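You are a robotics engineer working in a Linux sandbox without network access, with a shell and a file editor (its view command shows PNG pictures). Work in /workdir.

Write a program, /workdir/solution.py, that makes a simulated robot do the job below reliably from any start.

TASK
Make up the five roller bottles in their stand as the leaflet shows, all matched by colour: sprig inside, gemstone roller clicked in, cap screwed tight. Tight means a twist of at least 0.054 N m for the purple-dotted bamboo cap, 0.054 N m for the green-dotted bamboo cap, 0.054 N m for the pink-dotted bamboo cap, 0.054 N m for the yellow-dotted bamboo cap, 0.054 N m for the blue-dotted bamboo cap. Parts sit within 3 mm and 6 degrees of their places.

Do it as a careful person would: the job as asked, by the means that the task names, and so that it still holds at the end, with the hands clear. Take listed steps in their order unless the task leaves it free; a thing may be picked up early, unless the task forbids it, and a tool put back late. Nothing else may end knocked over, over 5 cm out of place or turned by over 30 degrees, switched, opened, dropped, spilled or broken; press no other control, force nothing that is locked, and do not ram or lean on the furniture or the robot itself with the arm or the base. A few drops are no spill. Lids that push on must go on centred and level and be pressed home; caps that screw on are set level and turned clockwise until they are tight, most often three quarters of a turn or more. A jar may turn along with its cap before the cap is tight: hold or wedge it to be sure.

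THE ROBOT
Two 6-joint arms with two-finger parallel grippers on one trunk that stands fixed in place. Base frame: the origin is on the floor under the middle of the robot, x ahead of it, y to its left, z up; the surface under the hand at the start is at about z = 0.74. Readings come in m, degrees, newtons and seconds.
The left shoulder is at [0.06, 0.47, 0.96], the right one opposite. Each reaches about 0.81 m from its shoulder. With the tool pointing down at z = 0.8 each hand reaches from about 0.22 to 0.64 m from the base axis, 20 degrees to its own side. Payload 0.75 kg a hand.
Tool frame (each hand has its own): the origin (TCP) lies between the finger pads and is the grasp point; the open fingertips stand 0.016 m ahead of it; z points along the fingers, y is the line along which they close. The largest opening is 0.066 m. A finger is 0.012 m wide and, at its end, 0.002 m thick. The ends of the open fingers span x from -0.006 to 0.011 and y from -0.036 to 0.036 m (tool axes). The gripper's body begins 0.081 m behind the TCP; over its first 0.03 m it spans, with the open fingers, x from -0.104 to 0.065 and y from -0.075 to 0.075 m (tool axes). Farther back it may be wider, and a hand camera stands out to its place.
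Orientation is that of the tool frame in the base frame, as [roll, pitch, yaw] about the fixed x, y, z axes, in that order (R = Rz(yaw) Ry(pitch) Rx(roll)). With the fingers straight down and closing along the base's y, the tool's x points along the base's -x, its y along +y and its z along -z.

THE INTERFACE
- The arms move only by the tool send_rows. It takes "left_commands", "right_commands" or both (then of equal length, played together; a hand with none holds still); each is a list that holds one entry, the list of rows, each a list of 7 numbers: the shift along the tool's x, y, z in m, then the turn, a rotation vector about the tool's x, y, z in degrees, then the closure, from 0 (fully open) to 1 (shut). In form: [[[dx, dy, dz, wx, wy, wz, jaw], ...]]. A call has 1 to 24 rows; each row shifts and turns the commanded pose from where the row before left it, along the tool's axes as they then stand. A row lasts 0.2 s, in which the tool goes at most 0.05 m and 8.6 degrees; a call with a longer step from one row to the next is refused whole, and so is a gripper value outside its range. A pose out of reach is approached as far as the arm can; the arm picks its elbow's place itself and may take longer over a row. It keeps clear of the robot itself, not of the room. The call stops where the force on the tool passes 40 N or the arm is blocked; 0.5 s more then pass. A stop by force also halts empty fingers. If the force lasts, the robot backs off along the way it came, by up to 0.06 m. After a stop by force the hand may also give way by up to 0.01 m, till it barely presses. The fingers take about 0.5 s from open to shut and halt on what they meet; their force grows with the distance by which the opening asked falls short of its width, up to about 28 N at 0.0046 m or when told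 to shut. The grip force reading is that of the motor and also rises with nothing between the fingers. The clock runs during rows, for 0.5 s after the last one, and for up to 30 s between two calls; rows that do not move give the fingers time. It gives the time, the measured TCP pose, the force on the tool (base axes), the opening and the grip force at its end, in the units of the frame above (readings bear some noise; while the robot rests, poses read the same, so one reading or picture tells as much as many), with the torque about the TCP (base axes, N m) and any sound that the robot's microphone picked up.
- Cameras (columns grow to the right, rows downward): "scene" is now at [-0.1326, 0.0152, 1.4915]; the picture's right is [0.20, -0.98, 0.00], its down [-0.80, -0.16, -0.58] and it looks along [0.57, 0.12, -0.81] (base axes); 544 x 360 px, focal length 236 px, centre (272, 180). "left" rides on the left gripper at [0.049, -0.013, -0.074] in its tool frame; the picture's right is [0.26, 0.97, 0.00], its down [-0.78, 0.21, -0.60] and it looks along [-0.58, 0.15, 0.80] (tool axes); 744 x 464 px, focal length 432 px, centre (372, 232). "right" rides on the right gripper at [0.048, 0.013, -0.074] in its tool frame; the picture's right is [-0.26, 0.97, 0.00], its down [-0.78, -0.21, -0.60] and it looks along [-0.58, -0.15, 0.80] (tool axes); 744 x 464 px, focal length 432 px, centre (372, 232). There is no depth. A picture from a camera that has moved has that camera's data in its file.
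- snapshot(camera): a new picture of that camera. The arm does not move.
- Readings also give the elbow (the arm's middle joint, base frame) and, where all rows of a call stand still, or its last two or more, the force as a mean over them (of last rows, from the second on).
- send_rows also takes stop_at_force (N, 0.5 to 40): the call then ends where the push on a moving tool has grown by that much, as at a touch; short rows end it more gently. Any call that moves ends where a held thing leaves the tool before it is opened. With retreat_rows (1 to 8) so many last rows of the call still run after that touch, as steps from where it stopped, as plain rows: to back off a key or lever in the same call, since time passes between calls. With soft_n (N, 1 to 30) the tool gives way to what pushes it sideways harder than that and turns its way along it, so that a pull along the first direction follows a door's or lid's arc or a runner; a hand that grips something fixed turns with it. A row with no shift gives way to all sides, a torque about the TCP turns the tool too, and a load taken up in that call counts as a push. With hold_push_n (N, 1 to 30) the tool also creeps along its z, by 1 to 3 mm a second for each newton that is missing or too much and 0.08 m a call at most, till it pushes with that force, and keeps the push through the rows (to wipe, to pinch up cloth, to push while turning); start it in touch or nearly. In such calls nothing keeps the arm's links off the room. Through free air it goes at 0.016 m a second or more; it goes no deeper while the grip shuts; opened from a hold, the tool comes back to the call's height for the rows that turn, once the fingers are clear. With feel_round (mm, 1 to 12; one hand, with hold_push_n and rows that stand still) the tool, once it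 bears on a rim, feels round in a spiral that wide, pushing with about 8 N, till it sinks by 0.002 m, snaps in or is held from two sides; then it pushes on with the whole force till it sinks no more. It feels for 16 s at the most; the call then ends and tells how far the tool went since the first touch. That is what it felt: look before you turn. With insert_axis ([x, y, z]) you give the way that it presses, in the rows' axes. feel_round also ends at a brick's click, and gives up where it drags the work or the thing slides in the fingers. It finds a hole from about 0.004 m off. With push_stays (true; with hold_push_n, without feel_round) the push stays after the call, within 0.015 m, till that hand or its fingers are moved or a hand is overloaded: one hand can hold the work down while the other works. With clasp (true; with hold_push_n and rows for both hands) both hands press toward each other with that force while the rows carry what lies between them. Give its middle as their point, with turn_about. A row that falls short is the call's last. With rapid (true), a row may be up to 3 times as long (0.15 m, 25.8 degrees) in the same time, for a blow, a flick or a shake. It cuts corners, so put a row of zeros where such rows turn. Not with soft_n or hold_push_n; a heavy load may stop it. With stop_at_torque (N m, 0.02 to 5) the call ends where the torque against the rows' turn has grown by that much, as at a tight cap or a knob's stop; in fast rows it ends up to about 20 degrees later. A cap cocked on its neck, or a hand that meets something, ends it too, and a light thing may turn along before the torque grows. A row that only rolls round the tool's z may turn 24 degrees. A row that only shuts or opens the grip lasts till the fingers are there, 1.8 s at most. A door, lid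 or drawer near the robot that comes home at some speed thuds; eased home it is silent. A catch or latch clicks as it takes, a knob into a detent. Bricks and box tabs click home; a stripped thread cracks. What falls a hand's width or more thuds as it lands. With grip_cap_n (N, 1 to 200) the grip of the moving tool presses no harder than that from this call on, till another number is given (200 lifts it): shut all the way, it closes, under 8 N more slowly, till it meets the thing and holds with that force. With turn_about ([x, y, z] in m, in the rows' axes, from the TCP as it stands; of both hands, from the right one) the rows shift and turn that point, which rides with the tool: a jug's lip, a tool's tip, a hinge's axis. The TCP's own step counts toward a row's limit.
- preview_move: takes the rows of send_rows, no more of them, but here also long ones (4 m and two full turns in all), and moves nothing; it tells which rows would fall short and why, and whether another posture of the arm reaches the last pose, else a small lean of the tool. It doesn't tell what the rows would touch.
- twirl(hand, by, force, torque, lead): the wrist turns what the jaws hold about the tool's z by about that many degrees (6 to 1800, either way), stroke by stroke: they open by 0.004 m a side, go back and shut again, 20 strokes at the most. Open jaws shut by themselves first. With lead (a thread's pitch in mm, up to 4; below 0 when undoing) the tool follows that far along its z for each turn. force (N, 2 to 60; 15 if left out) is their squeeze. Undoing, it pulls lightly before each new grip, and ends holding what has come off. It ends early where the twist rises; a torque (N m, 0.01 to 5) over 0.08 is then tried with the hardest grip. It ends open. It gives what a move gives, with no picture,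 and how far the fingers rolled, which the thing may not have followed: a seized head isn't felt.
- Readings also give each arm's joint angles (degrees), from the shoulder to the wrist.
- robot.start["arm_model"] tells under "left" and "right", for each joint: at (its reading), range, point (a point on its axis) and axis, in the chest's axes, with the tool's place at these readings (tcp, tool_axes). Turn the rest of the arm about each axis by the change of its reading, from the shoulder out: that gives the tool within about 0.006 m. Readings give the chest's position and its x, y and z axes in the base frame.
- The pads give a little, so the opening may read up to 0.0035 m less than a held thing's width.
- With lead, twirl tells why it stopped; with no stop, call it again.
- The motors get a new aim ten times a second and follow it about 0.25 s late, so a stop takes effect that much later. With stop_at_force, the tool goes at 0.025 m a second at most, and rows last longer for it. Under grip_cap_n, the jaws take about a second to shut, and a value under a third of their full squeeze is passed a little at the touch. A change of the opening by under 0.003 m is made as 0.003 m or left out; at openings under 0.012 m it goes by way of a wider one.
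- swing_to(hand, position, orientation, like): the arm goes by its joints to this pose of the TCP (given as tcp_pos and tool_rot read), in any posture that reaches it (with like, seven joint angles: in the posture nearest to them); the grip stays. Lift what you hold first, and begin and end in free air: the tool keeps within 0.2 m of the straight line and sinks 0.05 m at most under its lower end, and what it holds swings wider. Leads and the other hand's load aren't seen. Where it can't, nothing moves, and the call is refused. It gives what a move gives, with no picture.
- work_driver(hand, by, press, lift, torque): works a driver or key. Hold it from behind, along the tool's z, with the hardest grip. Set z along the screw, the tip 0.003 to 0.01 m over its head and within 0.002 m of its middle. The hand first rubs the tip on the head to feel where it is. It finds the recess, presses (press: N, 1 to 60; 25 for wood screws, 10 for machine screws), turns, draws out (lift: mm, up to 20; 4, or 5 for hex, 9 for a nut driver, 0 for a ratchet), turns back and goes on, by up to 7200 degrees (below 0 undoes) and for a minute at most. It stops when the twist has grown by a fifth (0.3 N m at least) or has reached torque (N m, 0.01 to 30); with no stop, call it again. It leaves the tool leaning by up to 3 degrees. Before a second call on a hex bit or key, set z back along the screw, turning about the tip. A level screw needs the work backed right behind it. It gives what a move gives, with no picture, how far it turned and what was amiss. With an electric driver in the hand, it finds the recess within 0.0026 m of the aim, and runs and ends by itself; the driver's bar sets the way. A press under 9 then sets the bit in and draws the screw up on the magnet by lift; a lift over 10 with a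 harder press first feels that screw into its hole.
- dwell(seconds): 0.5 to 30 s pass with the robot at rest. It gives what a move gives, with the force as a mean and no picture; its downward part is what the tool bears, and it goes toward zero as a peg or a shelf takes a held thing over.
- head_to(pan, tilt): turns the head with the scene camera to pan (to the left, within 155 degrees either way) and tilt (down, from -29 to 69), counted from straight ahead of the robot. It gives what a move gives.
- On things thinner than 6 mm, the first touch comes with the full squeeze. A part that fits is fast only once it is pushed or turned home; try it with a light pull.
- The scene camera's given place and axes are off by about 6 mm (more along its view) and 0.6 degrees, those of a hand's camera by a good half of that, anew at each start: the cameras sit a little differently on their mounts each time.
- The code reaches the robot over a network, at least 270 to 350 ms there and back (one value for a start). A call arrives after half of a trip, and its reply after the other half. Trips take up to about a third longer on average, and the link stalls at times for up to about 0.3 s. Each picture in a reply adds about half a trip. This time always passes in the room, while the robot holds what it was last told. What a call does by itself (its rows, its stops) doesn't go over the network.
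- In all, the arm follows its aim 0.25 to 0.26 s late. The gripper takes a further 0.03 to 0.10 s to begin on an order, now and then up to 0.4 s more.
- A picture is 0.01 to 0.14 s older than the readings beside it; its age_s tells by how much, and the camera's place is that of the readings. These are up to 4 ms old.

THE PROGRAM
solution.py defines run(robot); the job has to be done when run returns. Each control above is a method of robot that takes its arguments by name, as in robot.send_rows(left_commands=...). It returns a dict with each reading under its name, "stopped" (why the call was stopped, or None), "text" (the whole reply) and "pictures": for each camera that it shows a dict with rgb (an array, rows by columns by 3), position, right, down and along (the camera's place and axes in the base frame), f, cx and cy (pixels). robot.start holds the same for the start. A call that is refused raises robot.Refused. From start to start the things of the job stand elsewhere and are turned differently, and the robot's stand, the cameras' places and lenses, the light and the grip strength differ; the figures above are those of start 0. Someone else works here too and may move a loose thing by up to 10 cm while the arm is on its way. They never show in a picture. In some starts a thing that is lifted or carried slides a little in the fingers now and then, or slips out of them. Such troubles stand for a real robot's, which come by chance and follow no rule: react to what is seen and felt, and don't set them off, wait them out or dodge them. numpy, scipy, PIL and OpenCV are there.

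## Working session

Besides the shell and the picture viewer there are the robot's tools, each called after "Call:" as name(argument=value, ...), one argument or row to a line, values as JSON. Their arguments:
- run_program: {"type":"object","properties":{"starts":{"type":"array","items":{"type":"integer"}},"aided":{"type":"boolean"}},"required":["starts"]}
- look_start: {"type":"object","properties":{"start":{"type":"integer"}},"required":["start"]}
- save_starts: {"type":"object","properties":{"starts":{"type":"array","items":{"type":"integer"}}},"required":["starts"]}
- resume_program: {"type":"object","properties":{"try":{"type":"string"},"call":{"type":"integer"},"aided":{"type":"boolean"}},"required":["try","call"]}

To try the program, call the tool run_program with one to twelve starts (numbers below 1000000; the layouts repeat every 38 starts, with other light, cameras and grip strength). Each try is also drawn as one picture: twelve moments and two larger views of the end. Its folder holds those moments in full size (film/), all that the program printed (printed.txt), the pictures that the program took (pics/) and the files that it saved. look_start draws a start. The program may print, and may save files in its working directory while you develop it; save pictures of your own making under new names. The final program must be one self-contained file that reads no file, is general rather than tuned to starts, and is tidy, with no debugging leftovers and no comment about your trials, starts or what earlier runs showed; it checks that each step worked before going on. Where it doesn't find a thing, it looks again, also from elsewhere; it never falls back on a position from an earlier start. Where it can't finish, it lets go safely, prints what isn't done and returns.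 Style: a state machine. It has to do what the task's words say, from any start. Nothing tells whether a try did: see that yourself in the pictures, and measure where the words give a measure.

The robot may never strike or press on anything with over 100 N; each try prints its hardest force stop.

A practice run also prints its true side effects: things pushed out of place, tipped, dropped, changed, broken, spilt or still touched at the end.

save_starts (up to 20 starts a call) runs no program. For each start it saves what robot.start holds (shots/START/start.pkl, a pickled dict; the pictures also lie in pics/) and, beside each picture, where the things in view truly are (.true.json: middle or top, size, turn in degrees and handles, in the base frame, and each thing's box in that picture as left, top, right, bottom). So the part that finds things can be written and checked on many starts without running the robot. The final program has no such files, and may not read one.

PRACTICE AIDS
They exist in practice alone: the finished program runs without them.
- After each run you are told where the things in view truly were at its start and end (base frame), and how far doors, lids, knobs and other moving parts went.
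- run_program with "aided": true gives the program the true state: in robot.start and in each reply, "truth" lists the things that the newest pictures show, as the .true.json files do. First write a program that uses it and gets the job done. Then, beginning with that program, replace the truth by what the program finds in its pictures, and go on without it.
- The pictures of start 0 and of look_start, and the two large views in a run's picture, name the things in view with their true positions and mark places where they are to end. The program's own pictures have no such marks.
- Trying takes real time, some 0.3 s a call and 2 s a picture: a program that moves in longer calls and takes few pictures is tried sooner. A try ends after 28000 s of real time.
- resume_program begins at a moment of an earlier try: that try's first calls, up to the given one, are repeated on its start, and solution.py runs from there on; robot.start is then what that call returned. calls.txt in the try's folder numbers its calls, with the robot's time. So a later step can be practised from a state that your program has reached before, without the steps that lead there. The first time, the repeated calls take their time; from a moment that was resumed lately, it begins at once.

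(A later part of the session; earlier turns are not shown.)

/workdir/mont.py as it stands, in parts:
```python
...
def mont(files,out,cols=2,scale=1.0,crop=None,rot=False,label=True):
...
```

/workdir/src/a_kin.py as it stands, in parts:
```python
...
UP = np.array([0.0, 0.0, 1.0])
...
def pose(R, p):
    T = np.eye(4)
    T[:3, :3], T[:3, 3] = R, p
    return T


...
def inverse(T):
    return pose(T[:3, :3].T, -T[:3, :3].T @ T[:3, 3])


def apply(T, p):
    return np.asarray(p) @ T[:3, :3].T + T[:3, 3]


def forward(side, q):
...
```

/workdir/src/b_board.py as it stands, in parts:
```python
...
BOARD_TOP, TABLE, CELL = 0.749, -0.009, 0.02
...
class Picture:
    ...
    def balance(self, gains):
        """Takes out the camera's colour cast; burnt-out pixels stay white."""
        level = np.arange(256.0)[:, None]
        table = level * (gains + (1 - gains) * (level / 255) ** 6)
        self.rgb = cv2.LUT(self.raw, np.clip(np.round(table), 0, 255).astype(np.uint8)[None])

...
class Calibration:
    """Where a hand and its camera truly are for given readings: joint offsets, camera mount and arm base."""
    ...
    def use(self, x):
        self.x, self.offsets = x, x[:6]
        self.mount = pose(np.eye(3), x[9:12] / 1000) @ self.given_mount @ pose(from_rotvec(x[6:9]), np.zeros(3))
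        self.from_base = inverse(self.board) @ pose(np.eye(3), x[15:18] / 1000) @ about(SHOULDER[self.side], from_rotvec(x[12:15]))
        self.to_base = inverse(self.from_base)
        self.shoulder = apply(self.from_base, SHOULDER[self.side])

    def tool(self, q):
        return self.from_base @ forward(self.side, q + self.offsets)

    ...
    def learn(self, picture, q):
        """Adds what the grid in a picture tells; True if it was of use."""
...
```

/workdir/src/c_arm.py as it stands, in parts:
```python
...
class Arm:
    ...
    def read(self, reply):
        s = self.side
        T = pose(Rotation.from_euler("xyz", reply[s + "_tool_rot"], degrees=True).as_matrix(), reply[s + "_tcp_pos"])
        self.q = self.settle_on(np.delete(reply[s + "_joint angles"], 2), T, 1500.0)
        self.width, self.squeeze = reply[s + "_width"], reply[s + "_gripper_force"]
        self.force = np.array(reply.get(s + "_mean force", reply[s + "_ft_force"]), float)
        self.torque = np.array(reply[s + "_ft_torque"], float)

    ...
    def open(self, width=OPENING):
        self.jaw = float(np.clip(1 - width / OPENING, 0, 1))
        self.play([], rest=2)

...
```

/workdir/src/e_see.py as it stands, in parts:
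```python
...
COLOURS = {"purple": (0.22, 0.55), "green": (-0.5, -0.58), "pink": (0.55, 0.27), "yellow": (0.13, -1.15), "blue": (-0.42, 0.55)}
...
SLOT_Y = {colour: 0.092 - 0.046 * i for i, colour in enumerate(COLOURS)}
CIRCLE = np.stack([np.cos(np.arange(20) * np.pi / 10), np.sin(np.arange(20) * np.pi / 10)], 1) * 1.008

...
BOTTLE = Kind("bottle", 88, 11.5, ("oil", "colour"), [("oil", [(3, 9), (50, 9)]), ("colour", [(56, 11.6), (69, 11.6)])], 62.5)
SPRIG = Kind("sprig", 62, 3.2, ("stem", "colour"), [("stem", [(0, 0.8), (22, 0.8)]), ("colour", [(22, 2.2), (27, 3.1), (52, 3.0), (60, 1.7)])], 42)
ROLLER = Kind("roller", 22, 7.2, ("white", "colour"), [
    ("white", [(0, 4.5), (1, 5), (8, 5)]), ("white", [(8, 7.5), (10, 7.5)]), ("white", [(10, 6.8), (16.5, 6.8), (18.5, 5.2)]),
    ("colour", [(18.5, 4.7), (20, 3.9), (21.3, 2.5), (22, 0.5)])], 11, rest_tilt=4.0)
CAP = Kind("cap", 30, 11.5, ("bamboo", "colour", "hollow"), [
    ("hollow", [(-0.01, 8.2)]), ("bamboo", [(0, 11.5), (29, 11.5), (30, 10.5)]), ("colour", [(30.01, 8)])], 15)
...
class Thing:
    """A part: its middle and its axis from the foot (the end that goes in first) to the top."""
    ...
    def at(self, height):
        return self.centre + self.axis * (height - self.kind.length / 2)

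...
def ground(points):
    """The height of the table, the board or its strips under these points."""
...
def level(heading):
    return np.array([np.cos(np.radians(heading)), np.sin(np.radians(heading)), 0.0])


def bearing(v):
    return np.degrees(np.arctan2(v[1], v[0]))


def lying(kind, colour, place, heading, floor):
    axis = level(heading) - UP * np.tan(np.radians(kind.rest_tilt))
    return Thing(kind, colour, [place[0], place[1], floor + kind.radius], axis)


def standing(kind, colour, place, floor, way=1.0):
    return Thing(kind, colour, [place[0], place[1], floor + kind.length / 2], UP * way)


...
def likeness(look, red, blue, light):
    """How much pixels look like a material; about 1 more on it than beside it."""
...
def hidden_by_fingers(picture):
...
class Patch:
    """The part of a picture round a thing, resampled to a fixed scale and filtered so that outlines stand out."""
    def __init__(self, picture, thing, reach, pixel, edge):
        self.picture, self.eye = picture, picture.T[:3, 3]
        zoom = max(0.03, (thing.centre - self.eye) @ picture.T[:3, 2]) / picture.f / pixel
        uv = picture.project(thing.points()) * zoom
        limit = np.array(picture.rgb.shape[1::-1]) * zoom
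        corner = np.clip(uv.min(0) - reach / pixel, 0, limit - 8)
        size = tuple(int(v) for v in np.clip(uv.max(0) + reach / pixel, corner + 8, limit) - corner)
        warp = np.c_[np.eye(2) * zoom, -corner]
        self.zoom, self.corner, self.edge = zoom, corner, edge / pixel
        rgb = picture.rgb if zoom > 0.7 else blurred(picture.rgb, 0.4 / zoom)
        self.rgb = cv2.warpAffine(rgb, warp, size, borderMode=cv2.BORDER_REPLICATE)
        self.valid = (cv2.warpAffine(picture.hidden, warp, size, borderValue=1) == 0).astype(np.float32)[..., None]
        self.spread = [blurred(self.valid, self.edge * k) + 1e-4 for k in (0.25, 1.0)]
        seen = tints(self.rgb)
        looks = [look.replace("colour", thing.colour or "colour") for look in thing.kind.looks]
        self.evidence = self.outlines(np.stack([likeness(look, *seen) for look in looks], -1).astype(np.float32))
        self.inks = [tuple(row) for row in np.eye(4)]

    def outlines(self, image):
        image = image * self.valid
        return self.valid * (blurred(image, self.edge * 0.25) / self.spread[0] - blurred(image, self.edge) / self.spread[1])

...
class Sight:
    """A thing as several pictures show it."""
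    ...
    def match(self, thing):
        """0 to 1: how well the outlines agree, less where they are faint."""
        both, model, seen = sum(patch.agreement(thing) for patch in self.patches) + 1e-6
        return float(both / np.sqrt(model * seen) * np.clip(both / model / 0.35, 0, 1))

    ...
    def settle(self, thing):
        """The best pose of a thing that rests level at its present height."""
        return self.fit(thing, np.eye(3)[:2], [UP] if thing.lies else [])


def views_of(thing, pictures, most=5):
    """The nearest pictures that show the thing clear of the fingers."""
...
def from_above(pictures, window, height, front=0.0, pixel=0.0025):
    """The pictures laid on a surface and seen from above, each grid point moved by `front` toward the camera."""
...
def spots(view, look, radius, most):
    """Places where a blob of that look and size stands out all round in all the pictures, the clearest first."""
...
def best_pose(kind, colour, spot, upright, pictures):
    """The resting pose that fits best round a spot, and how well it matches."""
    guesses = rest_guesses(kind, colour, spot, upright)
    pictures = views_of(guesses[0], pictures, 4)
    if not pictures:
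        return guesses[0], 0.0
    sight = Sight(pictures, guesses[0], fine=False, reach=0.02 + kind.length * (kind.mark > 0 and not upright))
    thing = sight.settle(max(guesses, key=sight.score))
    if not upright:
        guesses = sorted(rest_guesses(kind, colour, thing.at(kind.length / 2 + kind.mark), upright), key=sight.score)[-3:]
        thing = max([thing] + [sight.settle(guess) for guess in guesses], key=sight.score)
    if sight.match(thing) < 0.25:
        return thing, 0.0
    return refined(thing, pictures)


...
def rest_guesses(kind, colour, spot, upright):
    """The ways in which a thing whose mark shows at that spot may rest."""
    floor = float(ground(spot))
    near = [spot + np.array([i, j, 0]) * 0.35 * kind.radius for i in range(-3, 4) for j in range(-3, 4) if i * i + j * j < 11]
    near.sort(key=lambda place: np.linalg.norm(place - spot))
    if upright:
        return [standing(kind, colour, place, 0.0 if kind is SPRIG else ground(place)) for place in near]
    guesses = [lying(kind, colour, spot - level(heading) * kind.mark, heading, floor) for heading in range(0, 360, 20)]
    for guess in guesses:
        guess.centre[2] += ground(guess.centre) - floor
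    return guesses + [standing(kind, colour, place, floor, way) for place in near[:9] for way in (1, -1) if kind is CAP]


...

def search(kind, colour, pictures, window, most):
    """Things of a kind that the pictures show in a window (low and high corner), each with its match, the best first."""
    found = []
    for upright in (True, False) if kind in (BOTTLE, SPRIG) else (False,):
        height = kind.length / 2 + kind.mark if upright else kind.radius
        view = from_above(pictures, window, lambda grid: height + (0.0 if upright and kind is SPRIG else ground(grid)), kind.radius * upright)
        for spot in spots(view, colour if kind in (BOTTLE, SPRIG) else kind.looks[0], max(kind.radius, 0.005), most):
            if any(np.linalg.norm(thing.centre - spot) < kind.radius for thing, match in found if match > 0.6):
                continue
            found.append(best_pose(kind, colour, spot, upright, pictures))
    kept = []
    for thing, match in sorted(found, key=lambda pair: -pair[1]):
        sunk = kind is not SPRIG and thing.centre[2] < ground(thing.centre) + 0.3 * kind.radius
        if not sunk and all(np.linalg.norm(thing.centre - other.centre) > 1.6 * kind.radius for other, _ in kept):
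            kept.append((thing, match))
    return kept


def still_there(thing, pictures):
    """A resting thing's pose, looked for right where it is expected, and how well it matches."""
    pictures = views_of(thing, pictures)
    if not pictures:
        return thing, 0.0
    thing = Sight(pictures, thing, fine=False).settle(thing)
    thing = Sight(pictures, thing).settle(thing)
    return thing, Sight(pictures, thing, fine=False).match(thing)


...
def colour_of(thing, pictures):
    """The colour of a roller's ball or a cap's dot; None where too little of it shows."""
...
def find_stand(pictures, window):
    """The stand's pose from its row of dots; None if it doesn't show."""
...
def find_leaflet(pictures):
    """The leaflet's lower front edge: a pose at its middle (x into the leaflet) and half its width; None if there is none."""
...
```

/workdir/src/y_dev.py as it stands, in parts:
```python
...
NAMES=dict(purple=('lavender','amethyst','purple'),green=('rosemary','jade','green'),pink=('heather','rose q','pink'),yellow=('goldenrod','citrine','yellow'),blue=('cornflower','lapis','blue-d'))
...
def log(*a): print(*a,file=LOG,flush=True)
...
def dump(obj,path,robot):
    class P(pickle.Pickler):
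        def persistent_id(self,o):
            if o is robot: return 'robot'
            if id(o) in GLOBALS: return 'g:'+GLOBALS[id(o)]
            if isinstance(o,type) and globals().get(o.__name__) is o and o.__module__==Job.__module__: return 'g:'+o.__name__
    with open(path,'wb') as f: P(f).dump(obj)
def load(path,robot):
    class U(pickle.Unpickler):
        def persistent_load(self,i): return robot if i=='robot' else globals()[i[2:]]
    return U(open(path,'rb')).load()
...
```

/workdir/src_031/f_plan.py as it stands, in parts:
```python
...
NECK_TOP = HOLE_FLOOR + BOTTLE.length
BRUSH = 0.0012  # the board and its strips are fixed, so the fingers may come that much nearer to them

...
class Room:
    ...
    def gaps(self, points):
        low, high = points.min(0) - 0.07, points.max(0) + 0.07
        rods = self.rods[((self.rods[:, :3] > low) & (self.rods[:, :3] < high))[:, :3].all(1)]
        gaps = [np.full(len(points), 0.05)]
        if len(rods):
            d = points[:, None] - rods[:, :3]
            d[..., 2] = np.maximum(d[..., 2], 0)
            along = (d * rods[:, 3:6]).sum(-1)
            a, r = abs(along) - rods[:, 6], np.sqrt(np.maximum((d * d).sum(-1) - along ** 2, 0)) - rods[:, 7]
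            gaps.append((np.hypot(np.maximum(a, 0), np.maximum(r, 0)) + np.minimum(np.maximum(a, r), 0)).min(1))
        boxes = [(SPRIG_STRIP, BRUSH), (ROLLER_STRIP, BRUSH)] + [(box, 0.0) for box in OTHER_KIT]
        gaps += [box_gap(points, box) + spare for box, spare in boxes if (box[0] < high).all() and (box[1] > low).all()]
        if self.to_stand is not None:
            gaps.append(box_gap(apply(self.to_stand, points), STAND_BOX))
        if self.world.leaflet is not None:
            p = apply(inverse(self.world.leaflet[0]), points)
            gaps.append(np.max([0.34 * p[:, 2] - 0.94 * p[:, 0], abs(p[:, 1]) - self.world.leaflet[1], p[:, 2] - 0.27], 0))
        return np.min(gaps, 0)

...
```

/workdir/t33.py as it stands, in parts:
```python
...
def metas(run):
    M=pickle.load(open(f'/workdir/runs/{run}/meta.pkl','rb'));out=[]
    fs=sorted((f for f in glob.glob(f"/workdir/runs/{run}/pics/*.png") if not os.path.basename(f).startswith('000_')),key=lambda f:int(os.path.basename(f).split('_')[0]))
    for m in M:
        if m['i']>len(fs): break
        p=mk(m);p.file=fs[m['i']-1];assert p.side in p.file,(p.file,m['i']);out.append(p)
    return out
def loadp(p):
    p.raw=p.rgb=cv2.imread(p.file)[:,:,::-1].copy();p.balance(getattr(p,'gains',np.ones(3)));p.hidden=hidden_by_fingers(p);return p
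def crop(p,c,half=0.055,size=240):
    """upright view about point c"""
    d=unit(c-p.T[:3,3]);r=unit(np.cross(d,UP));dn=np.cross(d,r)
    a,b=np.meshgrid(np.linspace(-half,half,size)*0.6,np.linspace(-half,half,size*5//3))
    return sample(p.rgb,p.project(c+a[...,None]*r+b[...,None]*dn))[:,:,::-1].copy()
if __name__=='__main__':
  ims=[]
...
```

```bash
cd /workdir; cat > sv.py <<'EOF'
import sys,re,glob,numpy as np
for d in sorted(glob.glob(f'runs/{sys.argv[1]}_start*')):
    L=open(d+'/log.txt').read().split('\n');o={};bad=[]
    for l in L:
        if ' LOCATE' in l: break
        m=re.search(r'seen (\w+) (\w+) (\[.*?\]) .* m ([\d.]+)(?: err \[(.*?)\])?',l)
        if m:
            c,k,pos,ma,e=m.groups();ma=float(ma);e=np.linalg.norm([float(x) for x in e.split()]) if e else 99
            th=dict(bottle=.3,sprig=.3,roller=.53,cap=.42)[k]
            if ma>th and e<4: o.setdefault(k,[]).append((ma,e,c))
            elif ma>th or e<4: bad.append('%s %s m%.2f e%.0f %s'%(c,k,ma,e,pos if e>4 else ''))
    print(d[9:],' '.join('%s%d(%.2f,%.1f%s)'%(k[0],len(v),min(x[0] for x in v),max(x[1] for x in v),'?'*sum(x[2]=='a' for x in v)) for k,v in o.items()),'|',' '.join(re.sub(r'\s+',' ',re.sub(r'\] (\d+) \[(.*?)\].*',lambda m:'] %s e%.0f'%(m[1],max([float(x) for x in m[2].split()] or [0])),l[8:])) for l in L if l.startswith('CAL')),bad,[l[:80] for l in L if 'TROUBLE' in l])
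EOF
python sv.py 044
```

```text
start1004  |  [10.6 10. 9.5] 11 e3 t [10.3 10. 9.7] 12 e2 ['purple bottle m0.64 e99 [-34.6 225.4 44.0]', 'green bottle m0.59 e99 [120.5 376.8 35.0]', 'pink bottle m0.66 e99 [104.4 176.1 44.0]', 'yellow bottle m0.58 e99 [36.9 187.8 44.0]', 'blue bottle m0.69 e99 [78.5 249.2 44.0]', 'purple sprig m0.65 e99 [-74.7 244.4 31.0]', 'green sprig m0.59 e99 [-74.4 136.4 31.0]', 'pink sprig m0.74 e99 [-74.9 208.5 31.0]', 'yellow sprig m0.60 e99 [-74.3 280.1 31.0]', 'blue sprig m0.65 e99 [-75.4 172.0 31.0]', 'pink roller m0.93 e99 [-173.9 99.7 -1.8]', 'yellow roller m0.86 e99 [171.2 -151.8 -1.8]', 'green roller m0.83 e99 [64.4 -355.2 -1.8]', 'purple roller m0.82 e99 [-70.5 -12.9 7.2]', 'blue roller m0.77 e99 [-156.3 -155.0 -1.8]', 'purple cap m0.85 e99 [85.1 -164.7 15.0]', 'green cap m0.85 e99 [99.6 -278.1 11.5]', 'blue cap m0.74 e99 [-20.7 -197.8 11.5]', 'pink cap m0.73 e99 [40.6 -215.0 11.5]', 'a cap m0.72 e99 [199.6 -224.7 2.5]'] []
start1007  |  [ 9.8 10. 10.4] 11 e14 t [ 9. 10. 11.] 12 e4 ['purple bottle m0.63 e99 [-2.6 277.4 44.0]', 'green bottle m0.59 e99 [88.7 296.2 44.0]', 'pink bottle m0.68 e99 [114.9 87.5 44.0]', 'yellow bottle m0.57 e99 [15.9 190.0 44.0]', 'blue bottle m0.70 e99 [129.6 252.1 44.0]', 'purple sprig m0.67 e99 [-74.6 244.4 31.0]', 'green sprig m0.48 e99 [-74.0 136.1 31.0]', 'pink sprig m0.74 e99 [-74.8 208.4 31.0]', 'yellow sprig m0.70 e99 [-74.9 280.3 31.0]', 'blue sprig m0.56 e99 [-74.3 172.1 31.0]', 'pink roller m0.89 e99 [-175.9 -100.6 -1.8]', 'blue roller m0.80 e99 [-26.8 -308.8 7.2]', 'yellow roller m0.79 e99 [-77.3 55.5 7.2]', 'green roller m0.76 e99 [160.5 -263.6 -1.8]', 'purple roller m0.74 e99 [-16.2 -30.9 7.2]', 'green cap m0.82 e99 [83.1 -314.0 11.5]', 'blue cap m0.81 e99 [-20.6 -118.0 11.5]', 'pink cap m0.76 e99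 [-18.0 -220.3 11.5]', 'yellow cap m0.50 e99 [95.1 -219.7 15.0]'] []
start1013  |  [ 9.9 10. 10.1] 10 e15 t [10.3 10. 10.1] 11 e4 ['purple bottle m0.64 e99 [-15.7 267.4 44.0]', 'green bottle m0.49 e99 [133.7 275.3 44.0]', 'pink bottle m0.71 e99 [120.8 146.6 44.0]', 'yellow bottle m0.54 e99 [15.8 189.7 44.0]', 'blue bottle m0.68 e99 [120.4 212.9 44.0]', 'purple sprig m0.64 e99 [-74.7 244.5 31.0]', 'green sprig m0.54 e99 [-74.2 135.9 31.0]', 'pink sprig m0.72 e99 [-75.1 208.3 31.0]', 'yellow sprig m0.61 e99 [-75.2 280.5 31.0]', 'blue sprig m0.61 e99 [-75.5 172.0 31.0]', 'pink roller m0.87 e99 [-119.3 -368.9 -1.8]', 'purple roller m0.86 e99 [-68.0 -374.0 -1.8]', 'blue roller m0.85 e99 [-160.6 -250.0 -1.8]', 'green roller m0.80 e99 [-22.3 63.1 7.2]', 'a roller m0.68 e99 [122.3 -170.7 7.2]', 'purple cap m0.79 e99 [85.0 -164.5 15.0]', 'pink cap m0.76 e99 [7.2 -280.2 11.5]', 'blue cap m0.75 e99 [-22.8 -219.7 11.5]', 'a cap m0.71 e99 [59.3 -212.4 11.5]'] []
start1019  |  [10.1 10. 10.1] 10 e20 t [10. 10. 10.3] 12 e5 ['purple bottle m0.62 e99 [20.3 250.4 44.0]', 'green bottle m0.52 e99 [112.7 266.1 44.0]', 'pink bottle m0.69 e99 [131.6 151.9 44.0]', 'yellow bottle m0.56 e99 [22.0 200.7 44.0]', 'blue bottle m0.65 e99 [131.3 205.1 44.0]', 'purple sprig m0.60 e99 [-74.3 244.4 31.0]', 'green sprig m0.58 e99 [-74.5 136.7 31.0]', 'pink sprig m0.66 e99 [-74.9 208.3 31.0]', 'yellow sprig m0.41 e99 [-74.8 280.6 31.0]', 'blue sprig m0.59 e99 [-75.6 172.1 31.0]', 'green roller m0.88 e99 [-57.6 -358.8 -1.8]', 'purple roller m0.81 e99 [-134.9 -42.2 7.2]', 'a roller m0.81 e99 [170.2 -243.9 -1.8]', 'pink roller m0.75 e99 [57.4 -330.5 -1.8]', 'blue roller m0.75 e99 [-171.8 -219.9 -1.8]', 'green cap m0.79 e99 [131.1 -314.0 11.5]', 'a cap m0.73 e99 [145.2 -145.7 2.5]', 'a cap m0.71 e99 [88.0 -228.1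 11.5]', 'blue cap m0.70 e99 [-28.2 -169.9 11.5]', 'pink cap m0.69 e99 [-22.6 -269.0 11.5]'] []
start1021  |  [ 9.5 10. 10.6] 9 e4 t [ 9.3 10. 10.8] 12 e3 ['purple bottle m0.75 e99 [36.5 375.5 35.0]', 'green bottle m0.60 e99 [59.7 293.4 44.0]', 'pink bottle m0.69 e99 [85.5 164.8 44.0]', 'yellow bottle m0.56 e99 [35.4 208.6 44.0]', 'blue bottle m0.69 e99 [95.4 220.1 44.0]', 'purple sprig m0.69 e99 [-74.4 244.3 31.0]', 'green sprig m0.57 e99 [-74.0 136.0 31.0]', 'pink sprig m0.73 e99 [-74.4 208.3 31.0]', 'yellow sprig m0.68 e99 [-74.7 280.1 31.0]', 'blue sprig m0.71 e99 [-74.4 172.0 31.0]', 'purple roller m0.85 e99 [-157.5 148.6 -1.8]', 'blue roller m0.76 e99 [-123.3 -113.6 7.2]', 'green roller m0.73 e99 [-25.8 -41.8 7.2]', 'yellow roller m0.71 e99 [-32.0 113.3 7.2]', 'pink roller m0.69 e99 [-125.1 -11.8 7.2]', 'purple cap m0.78 e99 [119.7 -188.1 11.5]', 'blue cap m0.77 e99 [-19.0 -144.8 11.5]', 'a cap m0.74 e99 [70.0 -220.6 11.5]', 'green cap m0.72 e99 [56.8 -295.0 11.5]', 'pink cap m0.72 e99 [0.3 -243.8 11.5]'] []
start1035  |  [ 9.7 10. 10.7] 11 e18 t [ 9.8 10. 10.4] 12 e2 ['purple bottle m0.58 e99 [14.3 292.4 44.0]', 'green bottle m0.49 e99 [58.3 379.6 2.5]', 'pink bottle m0.67 e99 [110.5 126.1 44.0]', 'yellow bottle m0.51 e99 [7.0 169.9 44.0]', 'blue bottle m0.70 e99 [123.4 200.1 44.0]', 'purple sprig m0.60 e99 [-74.4 244.2 31.0]', 'green sprig m0.49 e99 [-74.1 136.9 31.0]', 'pink sprig m0.57 e99 [-74.6 208.4 31.0]', 'blue sprig m0.62 e99 [-75.6 171.9 31.0]', 'purple roller m0.87 e99 [34.6 -143.9 7.2]', 'green roller m0.86 e99 [-104.0 -351.4 -1.8]', 'a roller m0.83 e99 [183.4 -285.7 -1.8]', 'yellow roller m0.82 e99 [-16.9 -74.9 7.2]', 'pink roller m0.78 e99 [165.5 -151.9 -1.8]', 'a cap m0.78 e99 [99.0 -344.4 6.0]', 'a cap m0.67 e99 [30.8 -230.6 11.5]', 'pink cap m0.61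 e99 [21.7 -282.8 11.5]', 'a cap m0.61 e99 [107.2 -190.4 11.5]', 'yellow cap m0.56 e99 [77.7 -268.0 11.5]'] []
start1037  |  [ 9.9 10. 10.6] 12 e17 t [ 9.6 10. 10.5] 11 e3 ['purple bottle m0.67 e99 [14.4 267.5 44.0]', 'green bottle m0.64 e99 [107.7 292.2 44.0]', 'pink bottle m0.75 e99 [107.4 135.0 44.0]', 'yellow bottle m0.35 e99 [53.6 168.7 44.0]', 'blue bottle m0.62 e99 [136.4 244.1 44.0]', 'purple sprig m0.68 e99 [-74.7 244.2 31.0]', 'green sprig m0.65 e99 [-74.8 136.1 31.0]', 'pink sprig m0.77 e99 [-74.9 208.4 31.0]', 'yellow sprig m0.74 e99 [-74.8 280.5 31.0]', 'blue sprig m0.61 e99 [-75.0 171.9 31.0]', 'pink roller m0.81 e99 [58.2 -217.9 7.2]', 'purple roller m0.81 e99 [-23.8 37.2 7.2]', 'a roller m0.81 e99 [-148.3 -71.8 0.3]', 'green roller m0.80 e99 [-36.3 -268.8 7.2]', 'yellow roller m0.79 e99 [55.1 -257.8 7.2]', 'purple cap m0.83 e99 [112.7 -162.0 11.5]', 'green cap m0.77 e99 [74.2 -367.1 2.5]', 'a cap m0.76 e99 [18.3 -336.0 2.5]', 'a cap m0.76 e99 [15.2 -156.1 11.5]', 'a cap m0.70 e99 [111.9 -251.0 11.5]'] []
start15  |  [ 9.4 10. 11.3] 11 e4 t [10. 10. 10.1] 12 e4 ['purple bottle m0.59 e99 [-2.4 294.4 44.0]', 'green bottle m0.60 e99 [115.8 295.4 44.0]', 'pink bottle m0.71 e99 [73.4 148.0 44.0]', 'yellow bottle m0.53 e99 [15.5 189.6 44.0]', 'blue bottle m0.68 e99 [95.4 220.2 44.0]', 'purple sprig m0.69 e99 [-74.4 244.5 31.0]', 'green sprig m0.59 e99 [-74.3 136.3 31.0]', 'pink sprig m0.73 e99 [-74.6 208.6 31.0]', 'yellow sprig m0.71 e99 [-74.6 279.9 31.0]', 'blue sprig m0.72 e99 [-74.2 172.3 31.0]', 'purple roller m0.85 e99 [-185.4 -30.7 -1.8]', 'green roller m0.82 e99 [-157.2 -8.0 -1.8]', 'a roller m0.81 e99 [176.7 -174.7 -1.8]', 'a roller m0.81 e99 [-33.8 37.4 7.2]', 'yellow roller m0.79 e99 [-22.3 -168.0 7.2]', 'blue cap m0.79 e99 [28.1 -188.0 11.5]', 'a cap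 m0.78 e99 [71.7 -180.4 11.5]', 'pink cap m0.77 e99 [-2.7 -304.5 11.5]', 'a cap m0.75 e99 [130.5 -338.8 2.5]', 'a cap m0.75 e99 [133.4 -259.9 11.5]'] []
start22  |  [ 9.6 10. 10.8] 11 e23 t [ 9.7 10. 10.8] 11 e5 ['purple bottle m0.70 e99 [28.2 316.6 44.0]', 'green bottle m0.64 e99 [97.9 374.2 35.0]', 'yellow bottle m0.41 e99 [-40.0 228.3 44.0]', 'blue bottle m0.70 e99 [121.4 241.3 44.0]', 'purple sprig m0.60 e99 [-74.6 244.7 31.0]', 'pink sprig m0.55 e99 [-75.4 208.2 31.0]', 'yellow sprig m0.34 e99 [212.9 -238.9 31.0]', 'blue sprig m0.32 e99 [213.8 -265.1 31.0]', 'blue roller m0.80 e99 [-87.7 -3.7 7.2]', 'a roller m0.78 e99 [-137.9 -283.8 7.2]', 'yellow roller m0.77 e99 [-157.7 -39.5 -1.8]', 'green roller m0.77 e99 [-148.2 -171.0 -1.8]', 'purple roller m0.73 e99 [-62.2 84.3 7.2]', 'pink cap m0.81 e99 [41.0 -261.6 11.5]', 'blue cap m0.81 e99 [15.3 -189.5 15.0]', 'a cap m0.75 e99 [125.7 -233.2 11.5]', 'green cap m0.71 e99 [90.0 -274.8 15.0]', 'purple cap m0.70 e99 [76.8 -151.3 11.5]'] []
start30  |  [10. 10. 10.4] 10 e3 t [10. 10. 10.] 10 e3 ['purple bottle m0.65 e99 [30.3 241.3 44.0]', 'green bottle m0.59 e99 [107.0 289.4 44.0]', 'pink bottle m0.68 e99 [126.6 123.7 44.0]', 'yellow bottle m0.53 e99 [21.7 157.9 44.0]', 'blue bottle m0.65 e99 [95.4 220.1 44.0]', 'purple sprig m0.62 e99 [-74.6 244.1 31.0]', 'green sprig m0.56 e99 [-74.5 136.3 31.0]', 'pink sprig m0.50 e99 [-75.0 208.2 31.0]', 'yellow sprig m0.44 e99 [-75.4 279.8 31.0]', 'blue sprig m0.61 e99 [-75.0 172.1 31.0]', 'pink roller m0.88 e99 [-64.9 -350.8 -1.8]', 'purple roller m0.85 e99 [-6.0 -225.1 7.2]', 'green roller m0.84 e99 [51.3 -183.5 7.2]', 'blue roller m0.81 e99 [-29.2 -167.6 7.2]', 'a roller m0.70 e99 [-111.0 -29.7 7.2]', 'purple cap m0.79 e99 [85.2 -164.5 15.0]', 'a cap m0.75 e99 [87.5 -338.9 2.5]', 'a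 cap m0.74 e99 [-23.6 -294.5 11.5]', 'a cap m0.73 e99 [129.6 -213.3 14.0]', 'blue cap m0.68 e99 [-37.5 -204.2 11.5]'] []
start36  |  [11. 10. 9.4] 11 e11 t [10.6 10. 9.7] 12 e8 ['purple bottle m0.66 e99 [31.4 290.6 44.0]', 'green bottle m0.56 e99 [136.1 304.6 44.0]', 'pink bottle m0.68 e99 [57.3 173.0 44.0]', 'yellow bottle m0.53 e99 [1.9 223.3 44.0]', 'blue bottle m0.67 e99 [76.5 228.4 44.0]', 'purple sprig m0.69 e99 [-74.6 244.1 31.0]', 'green sprig m0.62 e99 [-73.9 136.7 31.0]', 'pink sprig m0.72 e99 [-74.9 208.5 31.0]', 'yellow sprig m0.57 e99 [-74.6 280.3 31.0]', 'blue sprig m0.69 e99 [-75.0 172.1 31.0]', 'pink roller m0.92 e99 [-166.2 55.1 -1.8]', 'green roller m0.90 e99 [-19.5 -355.7 -1.8]', 'purple roller m0.89 e99 [-95.5 -364.8 -1.8]', 'blue roller m0.80 e99 [-170.8 -142.5 -1.8]', 'yellow roller m0.77 e99 [-137.8 -69.4 7.2]', 'green cap m0.83 e99 [119.2 -348.0 2.5]', 'a cap m0.78 e99 [60.8 -177.8 11.5]', 'a cap m0.74 e99 [55.9 -357.9 2.5]', 'a cap m0.65 e99 [10.2 -155.0 11.5]', 'yellow cap m0.53 e99 [128.8 -196.2 11.5]'] []
start8  |  [ 9.4 10. 10.5] 11 e23 t [10. 10. 10.1] 12 e4 ['purple bottle m0.65 e99 [27.4 295.3 44.0]', 'green bottle m0.47 e99 [77.4 304.7 44.0]', 'pink bottle m0.69 e99 [85.3 165.1 44.0]', 'yellow bottle m0.33 e99 [-31.2 157.1 44.0]', 'blue bottle m0.64 e99 [131.5 199.9 44.0]', 'purple sprig m0.58 e99 [-74.0 244.0 31.0]', 'green sprig m0.52 e99 [-73.8 136.5 31.0]', 'pink sprig m0.65 e99 [-74.6 208.5 31.0]', 'yellow sprig m0.52 e99 [-74.7 280.2 31.0]', 'blue sprig m0.59 e99 [-75.5 171.9 31.0]', 'a roller m0.91 e99 [-172.8 -302.4 -1.8]', 'blue roller m0.83 e99 [-113.5 -105.6 7.2]', 'green roller m0.80 e99 [-124.1 -183.4 7.2]', 'purple roller m0.79 e99 [-159.7 -158.9 -1.8]', 'pink roller m0.78 e99 [45.7 -329.7 -1.8]', 'blue cap m0.75 e99 [-16.7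 -165.4 11.5]', 'pink cap m0.75 e99 [-36.0 -289.3 11.5]', 'a cap m0.71 e99 [69.8 -183.7 11.5]', 'a cap m0.70 e99 [135.0 -267.9 12.5]', 'a cap m0.64 e99 [128.6 -162.1 11.5]'] []
```

```bash
cd /workdir; cat > t42.py <<'EOF'
from t33 import *
def truths(ps):
    T={}
    for p in ps: T.update(p.truth)
    o=ps[-1].origin;out=[]
    for k,t in T.items():
        col=[c for c in NAMES if k.startswith(NAMES[c])]
        if col: out.append((BOTTLE if 'bottle' in k else SPRIG if 'sprig' in k else CAP if 'cap' in k else ROLLER,col[0],np.array(t['centre'])-o,t))
    return out
def survey_pics(run):
    ps=[loadp(p) for p in metas(run) if p.state=='SURVEY'][:24]
    for side in('left','right'):
        mine=[p for p in ps if p.side==side];last=mine[-1]
        cal=Calibration(side,np.eye(4),np.eye(4))
        for p in mine: p.balance(getattr(last,'gains',np.ones(3)))
    return ps
if __name__=='__main__':
  ims=[]
  for run,kind,col in (('044_start22',SPRIG,'yellow'),('044_start22',SPRIG,'blue'),('044_start22',SPRIG,'green'),('044_start1035',SPRIG,'yellow'),('044_start22',BOTTLE,'pink'),('044_start8',BOTTLE,'yellow'),('044_start1007',CAP,'purple'),('044_start1013',CAP,'green')):
    ps=survey_pics(run);c=[t[2] for t in truths(ps) if t[0] is kind and t[1]==col][0]
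    for p in views_of(Thing(kind,col,c,UP),ps,4):
        im=crop(p,c,0.04 if kind is not BOTTLE else 0.06,120);cv2.putText(im,run[9:]+col[:2],(3,14),0,.45,(0,0,255));ims.append(im)
  mont(ims,'v/a.png',8)
EOF
python t42.py
```

```text
(no output)
```

View /workdir/v/a.png

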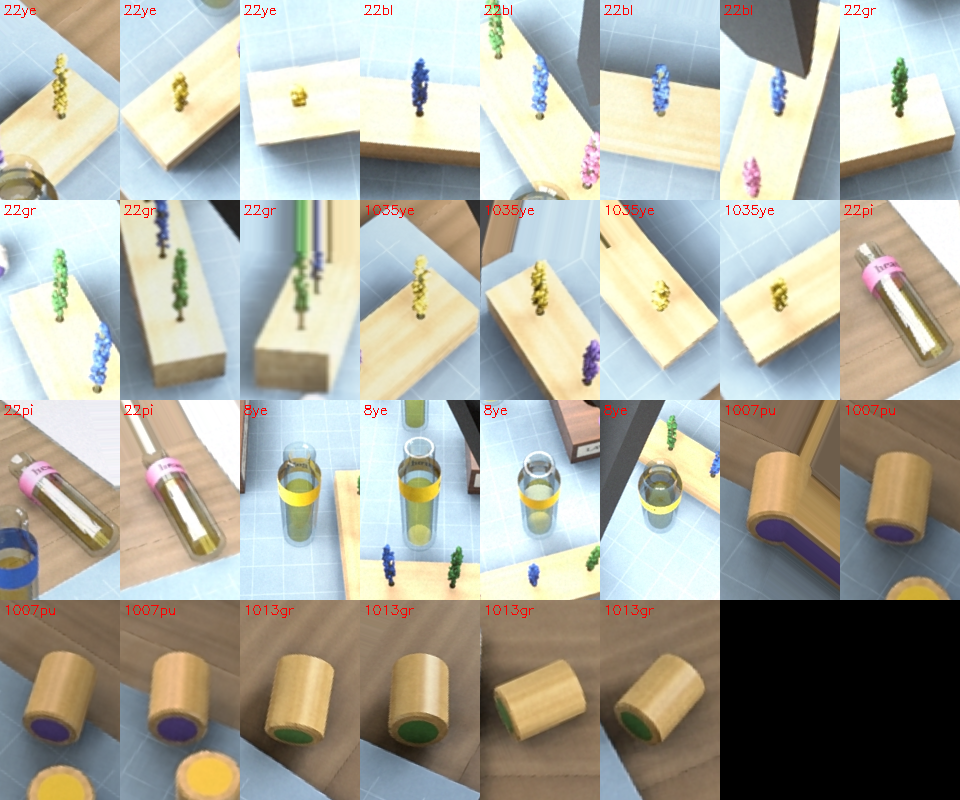

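```bash
cd /workdir; cat > t43.py <<'EOF'
from t42 import *
WORK_AREA = ((-0.21, -0.41), (0.23, 0.43))
for run,kind,col in (('044_start22',SPRIG,'yellow'),('044_start22',SPRIG,'blue'),('044_start22',SPRIG,'green'),('044_start1035',SPRIG,'yellow'),('044_start22',BOTTLE,'pink'),('044_start8',BOTTLE,'yellow'),('044_start1037',BOTTLE,'yellow'),('044_start1007',CAP,'purple'),('044_start1013',CAP,'green')):
    ps=survey_pics(run);c,t=[t[2:] for t in truths(ps) if t[0] is kind and t[1]==col][0]
    up=t['tilt']<30 and kind is not CAP;h=kind.length/2+kind.mark if up else kind.radius
    view=from_above(ps,WORK_AREA,lambda g:h+(0.0 if up and kind is SPRIG else ground(g)),kind.radius*up)
    S=spots(view,col if kind is not CAP else 'bamboo',max(kind.radius,0.005),60);d=np.linalg.norm((S-c)[:,:2],axis=1)
    near=[(i,round(x*1000)) for i,x in enumerate(d) if x<(0.012 if up else 0.03)]
    s=S[near[0][0]] if near else np.r_[c[:2],h]
    th,m=best_pose(kind,col if kind is not CAP else None,s,up,ps)
    print(run[9:],col,kind.name,len(S),near,'m %.2f'%m,(th.centre-c)*1000,t['tilt'],c*1000)
EOF
python t43.py
```

```text
22 yellow sprig 14 [(3, 0)] m 0.30 [-0.59  1.14 -0.  ] 0 [-75. 280.  31.]
22 blue sprig 10 [(3, 3)] m 0.45 [-0.   -0.11 -0.  ] 0 [-75. 172.  31.]
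22 green sprig 13 [(3, 1)] m 0.40 [ 0.78  0.31 -0.  ] 0 [-75. 136.  31.]
1035 yellow sprig 12 [(0, 0)] m 0.27 [ 0.61  0.13 -0.  ] 0 [-75. 280.  31.]
22 pink bottle 6 [(2, 20)] m 0.00 [-5.4  11.37  0.5 ] 90 [191. 163.   2.]
8 yellow bottle 4 [(0, 2)] m 0.33 [ 0.96  0.1  -0.  ] 0 [-32. 157.  44.]
1037 yellow bottle 7 [(0, 2)] m 0.35 [ 0.62 -0.31 -0.  ] 0 [ 53. 169.  44.]
1007 purple cap 53 [(4, 13)] m 0.25 [10.92  1.79 -8.5 ] 90 [ 135. -187.   11.]
1013 green cap 52 [(3, 6)] m 0.00 [ 6.21 -0.98 -0.5 ] 90 [ 102. -345.    3.]
```

```bash
cd /workdir; cat > t44.py <<'EOF'
from t42 import *
WORK_AREA = ((-0.21, -0.41), (0.23, 0.43))
RUNS=sorted(os.path.basename(d) for r in('031','044') for d in glob.glob(f'runs/{r}_start*'))
def get(run):
    ps=[loadp(p) for p in metas(run)[:24] if p.state=='SURVEY'];f=f'runs/{run}/recal.pkl'
    if not os.path.exists(f):
        C={}
        for p in ps:
            if p.side not in C: C[p.side]=Calibration(p.side,pose(np.eye(3),p.origin+[0.008,-0.006,0]),inverse(forward(p.side,p.q))@p.given)
            C[p.side].learn(p,p.q)
        pickle.dump({s:(c.x,c.gains,c.board,c.given_mount) for s,c in C.items()},open(f,'wb'))
    for s,(x,g,b,m) in pickle.load(open(f,'rb')).items():
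        c=Calibration(s,b,m);c.use(x)
        for p in ps:
            if p.side==s: p.tool=c.tool(p.q);p.T=p.tool@c.mount;p.balance(g);p.hidden=hidden_by_fingers(p)
    return ps
def one(run):
    cv2.setNumThreads(1);ps=get(run);T=truths(ps);out=[];t0=time.time();leaf=find_leaflet(ps)
    for kind in KINDS:
        for th,m in find_all(kind,list(COLOURS),ps,WORK_AREA,leaf):
            c=[t for t in T if t[0] is kind and np.linalg.norm(t[2]-th.centre)<0.004]
            col=th.colour or colour_of(th,ps)
            out.append((kind.name,col,m,bool(c) and col in(None,c[0][1]),th.centre*1000,c and np.linalg.norm(c[0][2]-th.centre)*1000))
    miss=[(t[0].name,t[1],t[2]*1000) for t in T if t[0] in KINDS and not any(o[3] and o[0]==t[0].name and np.linalg.norm(o[4]-t[2]*1000)<4 for o in out)]
    return run,out,miss,time.time()-t0,find_stand(ps,WORK_AREA) is not None
if __name__=='__main__':
    import multiprocessing as mp
    KINDS=[globals()[a] for a in sys.argv[1:]]
    R=mp.Pool(2).map(one,RUNS,1)
    for k in KINDS:
        g=sorted((round(o[2],2),r[0][9:],o[1]) for r in R for o in r[1] if o[0]==k.name and o[3]);b=sorted(((round(o[2],2),r[0][9:],o[1],o[4].round().astype(int).tolist()) for r in R for o in r[1] if o[0]==k.name and not o[3]),key=lambda x:-x[0])
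        print(k.name,'good',len(g),'median %.2f'%g[len(g)//2][0],g[:5],'err',np.percentile([o[5] for r in R for o in r[1] if o[0]==k.name and o[3]],[50,95,100]));print('   false',b[:5])
    print('miss',[(r[0][9:],m[0],m[1],m[2].round().astype(int).tolist()) for r in R for m in r[2]]);print('time',np.mean([r[3] for r in R]),'no stand',[r[0] for r in R if not r[4]])
EOF
python - <<'EOF'
p='/workdir/src/e_see.py';s=open(p).read()
# oil: glare and bands that look like it
s=s.replace('''        self.evidence = self.outlines(np.stack([likeness(look, *seen) for look in looks], -1).astype(np.float32))
        self.inks = [tuple(row) for row in np.eye(4)]
''','''        layers, self.inks = [likeness(look, *seen).astype(np.float32) for look in looks], [tuple(row) for row in np.eye(4)]
        if thing.kind is BOTTLE:
            glare = cv2.morphologyEx(layers[0], cv2.MORPH_CLOSE, np.ones((int(0.009 / pixel),) * 2, np.uint8))
            layers[0] = np.where(self.rgb.min(-1) > 190, glare, layers[0])
            self.inks[1] = (float(thing.colour in ("green", "yellow")), 1, 0, 0)
        self.evidence = self.outlines(np.stack(layers, -1))
''')
s=s.replace('''    thing = sight.settle(max(guesses, key=sight.score))
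    if not upright:
        guesses = sorted(rest_guesses(kind, colour, thing.at(kind.length / 2 + kind.mark), upright), key=sight.score)[-3:]
        thing = max([thing] + [sight.settle(guess) for guess in guesses], key=sight.score)
    if sight.match(thing) < 0.25:
''','''    thing = max((sight.settle(guess) for guess in sorted(guesses, key=sight.score)[-1 if upright else -3:]), key=sight.score)
    if not upright and sight.match(thing) > 0.12:
        guesses = sorted(rest_guesses(kind, colour, thing.at(kind.length / 2 + kind.mark), upright), key=sight.score)[-3:]
        thing = max([thing] + [sight.settle(guess) for guess in guesses], key=sight.score)
    if sight.match(thing) < 0.2:
''')
s=s.replace('''    floor = float(ground(spot))
    near = [spot''','''    near = [spot''')
s=s.replace('''    guesses = [lying(kind, colour, spot - level(heading) * kind.mark, heading, floor) for heading in range(0, 360, 20)]
    for guess in guesses:
        guess.centre[2] += ground(guess.centre) - floor
    return guesses + [standing(kind, colour, place, floor, way) for place in near[:9] for way in (1, -1) if kind is CAP]
''','''    marks = [spot] + [spot + level(heading) * 0.7 * kind.radius for heading in range(0, 360, 72)]
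    poses = [(mark - level(heading) * kind.mark, heading) for i, mark in enumerate(marks) for heading in range(i * 7, 360, 20 if i == 0 else 30)]
    guesses = [lying(kind, colour, place, heading, float(ground(place))) for place, heading in poses]
    return guesses + [standing(kind, colour, place, float(ground(place)), way) for place in near[:9] for way in (1, -1) if kind is CAP]
''')
s=s.replace('''def search(kind, colour, pictures, window, most):''','''def search(kind, colour, pictures, window, most, leaflet=None):''')
s=s.replace('''        for spot in spots(view, colour if kind in (BOTTLE, SPRIG) else kind.looks[0], max(kind.radius, 0.005), most):
            if any(np.linalg.norm(thing.centre - spot) < kind.radius for thing, match in found if match > 0.6):
                continue
            found.append(best_pose(kind, colour, spot, upright, pictures))
''','''        places = spots(view, colour if kind in (BOTTLE, SPRIG) else kind.looks[0], max(kind.radius, 0.005), 60)
        for spot in [spot for spot in places if leaflet is None or leaflet_gap(spot[None], leaflet)[0] > -0.002][:most]:
            if not any(np.linalg.norm(thing.centre - spot) < kind.radius for thing, match in found if match > 0.6):
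                found.append(best_pose(kind, colour, spot, upright, pictures))
''')
s=s.replace('''def still_there(thing, pictures):''','''def in_strip(colour, pictures):
    """The sprig of a colour in that hole of the strip in which it shows best, and its match."""
    options = []
    for hole in STRIP_HOLES:
        sprig = standing(SPRIG, colour, hole, 0.0)
        views = views_of(sprig, pictures)
        options.append((sprig, Sight(views, sprig, fine=False).match(sprig) if views else 0.0))
    return max(options, key=lambda pair: pair[1])


def find_all(kind, colours, pictures, window, leaflet):
    """The likeliest loose things of a kind, one for each of the colours, with their matches."""
    if kind in (ROLLER, CAP):
        return search(kind, None, pictures, window, 16, leaflet)[:len(colours) + 1] if colours else []
    found = []
    for colour in colours:
        options = [in_strip(colour, pictures)] if kind is SPRIG else []
        if not options or options[0][1] < 0.2:
            options += search(kind, colour, pictures, window, 4, leaflet)[:1]
        found += sorted(options, key=lambda pair: -pair[1])[:1]
    return found


def still_there(thing, pictures):''')
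s=s.replace('''CIRCLE = np''','''STRIP_HOLES = [(-0.075, 0.136 + 0.036 * i) for i in range(5)]
CIRCLE = np''')
s+='''

def leaflet_gap(points, leaflet):
    """How far points lie outside the space that the leaning leaflet takes up."""
    p = apply(inverse(leaflet[0]), points)
    return np.max([0.34 * p[:, 2] - 0.94 * p[:, 0], abs(p[:, 1]) - leaflet[1], p[:, 2] - 0.27], 0)
'''
open(p,'w').write(s)
p='/workdir/src/f_plan.py';s=open(p).read()
s=s.replace('''            p = apply(inverse(self.world.leaflet[0]), points)
            gaps.append(np.max([0.34 * p[:, 2] - 0.94 * p[:, 0], abs(p[:, 1]) - self.world.leaflet[1], p[:, 2] - 0.27], 0))
''','''            gaps.append(leaflet_gap(points, self.world.leaflet))
''').replace("# the board and its strips are fixed, so the fingers may come that much nearer to them","# the heavy board and its strips don't mind a touch, so the fingers may come that much nearer to them")
open(p,'w').write(s)
EOF
time python t44.py BOTTLE SPRIG 2>&1 | cut -c1-600
```

```text
bottle good 109 median 0.66 [(0.52, '1013', 'green'), (0.53, '22', 'yellow'), (0.54, '3', 'purple'), (0.56, '1035', 'green'), (0.56, '8', 'yellow')] err [0.58 1.27 2.34]
   false [(0.0, '22', 'pink', [-70, 224, 62])]
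sprig good 110 median 0.64 [(0.32, '22', 'yellow'), (0.36, '1035', 'yellow'), (0.42, '1007', 'green'), (0.46, '22', 'green'), (0.47, '1019', 'yellow')] err [0. 0. 0.]
   false []
miss [('22', 'bottle', 'pink', [191, 163, 2])]
time 6.307575323364952 no stand []
real	1m47.780s
user	3m21.826s
sys	0m6.383s
```

```bash
cd /workdir; cat > t45.py <<'EOF'
from t44 import *
ps=get('044_start22');leaf=find_leaflet(ps);print(leaf[0][:3,3],bearing(leaf[0][:3,0]),leaf[1])
view=from_above(ps,WORK_AREA,lambda g:BOTTLE.radius+ground(g));S=spots(view,'pink',0.0115,60);print(S*1000,leaflet_gap(S,leaf)*1000)
c=np.array([0.191,0.163,0.0025]);best=max((lying(BOTTLE,'pink',c,h,TABLE) for h in range(0,360,10)),key=Sight(views_of(lying(BOTTLE,'pink',c,0,TABLE),ps),lying(BOTTLE,'pink',c,0,TABLE),False,0.06).score)
V=views_of(best,ps,4);print(best.axis,Sight(V,best,False).match(best),[Sight([v],best,False).match(best) for v in V])
ims=[]
for p in V:
    pa=Patch(p,best,0.016,0.0006,0.0035);ims+=[pa.rgb[:,:,::-1].copy(),np.dstack([np.clip(128+400*pa.evidence[...,k],0,255) for k in(0,0,1)]).astype(np.uint8)]
mont(ims,'v/a.png',8)
M=[]
for run in RUNS[::2]:
    ps=get(run);T={t[1]:t[2] for t in truths(ps) if t[0] is SPRIG}
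    for col in COLOURS:
        for h in STRIP_HOLES:
            if abs(T[col][1]-h[1])>0.01:
                s=standing(SPRIG,col,h,0);M.append(Sight(views_of(s,ps),s,False).match(s))
print(np.percentile(M,[50,90,99,100]))
EOF
python t45.py; time python t44.py ROLLER CAP 2>&1 | cut -c1-700
```

```text
[ 0.17 -0.09 -0.01] 2.6829296272985594 0.2112499999999998
[[  25.  -260.    11.5]
 [ 207.5  175.     2.5]
 [ -75.   207.5   29.5]
 [  22.5   17.5   11.5]
 [  22.5   82.5   11.5]
 [  25.   -15.    11.5]] [154.17  50.63 233.62 144.31 141.45 143.39]
[1. 0. 0.] 0.4883577227592468 [0.4247952699661255, 0.5153664350509644, 0.5268697738647461]
[0.   0.01 0.05 0.1 ]
Traceback (most recent call last):
  File "/workdir/t44.py", line 31, in <module>
    g=sorted((round(o[2],2),r[0][9:],o[1]) for r in R for o in r[1] if o[0]==k.name and o[3]);b=sorted(((round(o[2],2),r[0][9:],o[1],o[4].round().astype(int).tolist()) for r in R for o in r[1] if o[0]==k.name and not o[3]),key=lambda x:-x[0])
TypeError: '<' not supported between instances of 'str' and 'NoneType'
real	1m20.087s
user	2m21.455s
sys	0m4.914s
```

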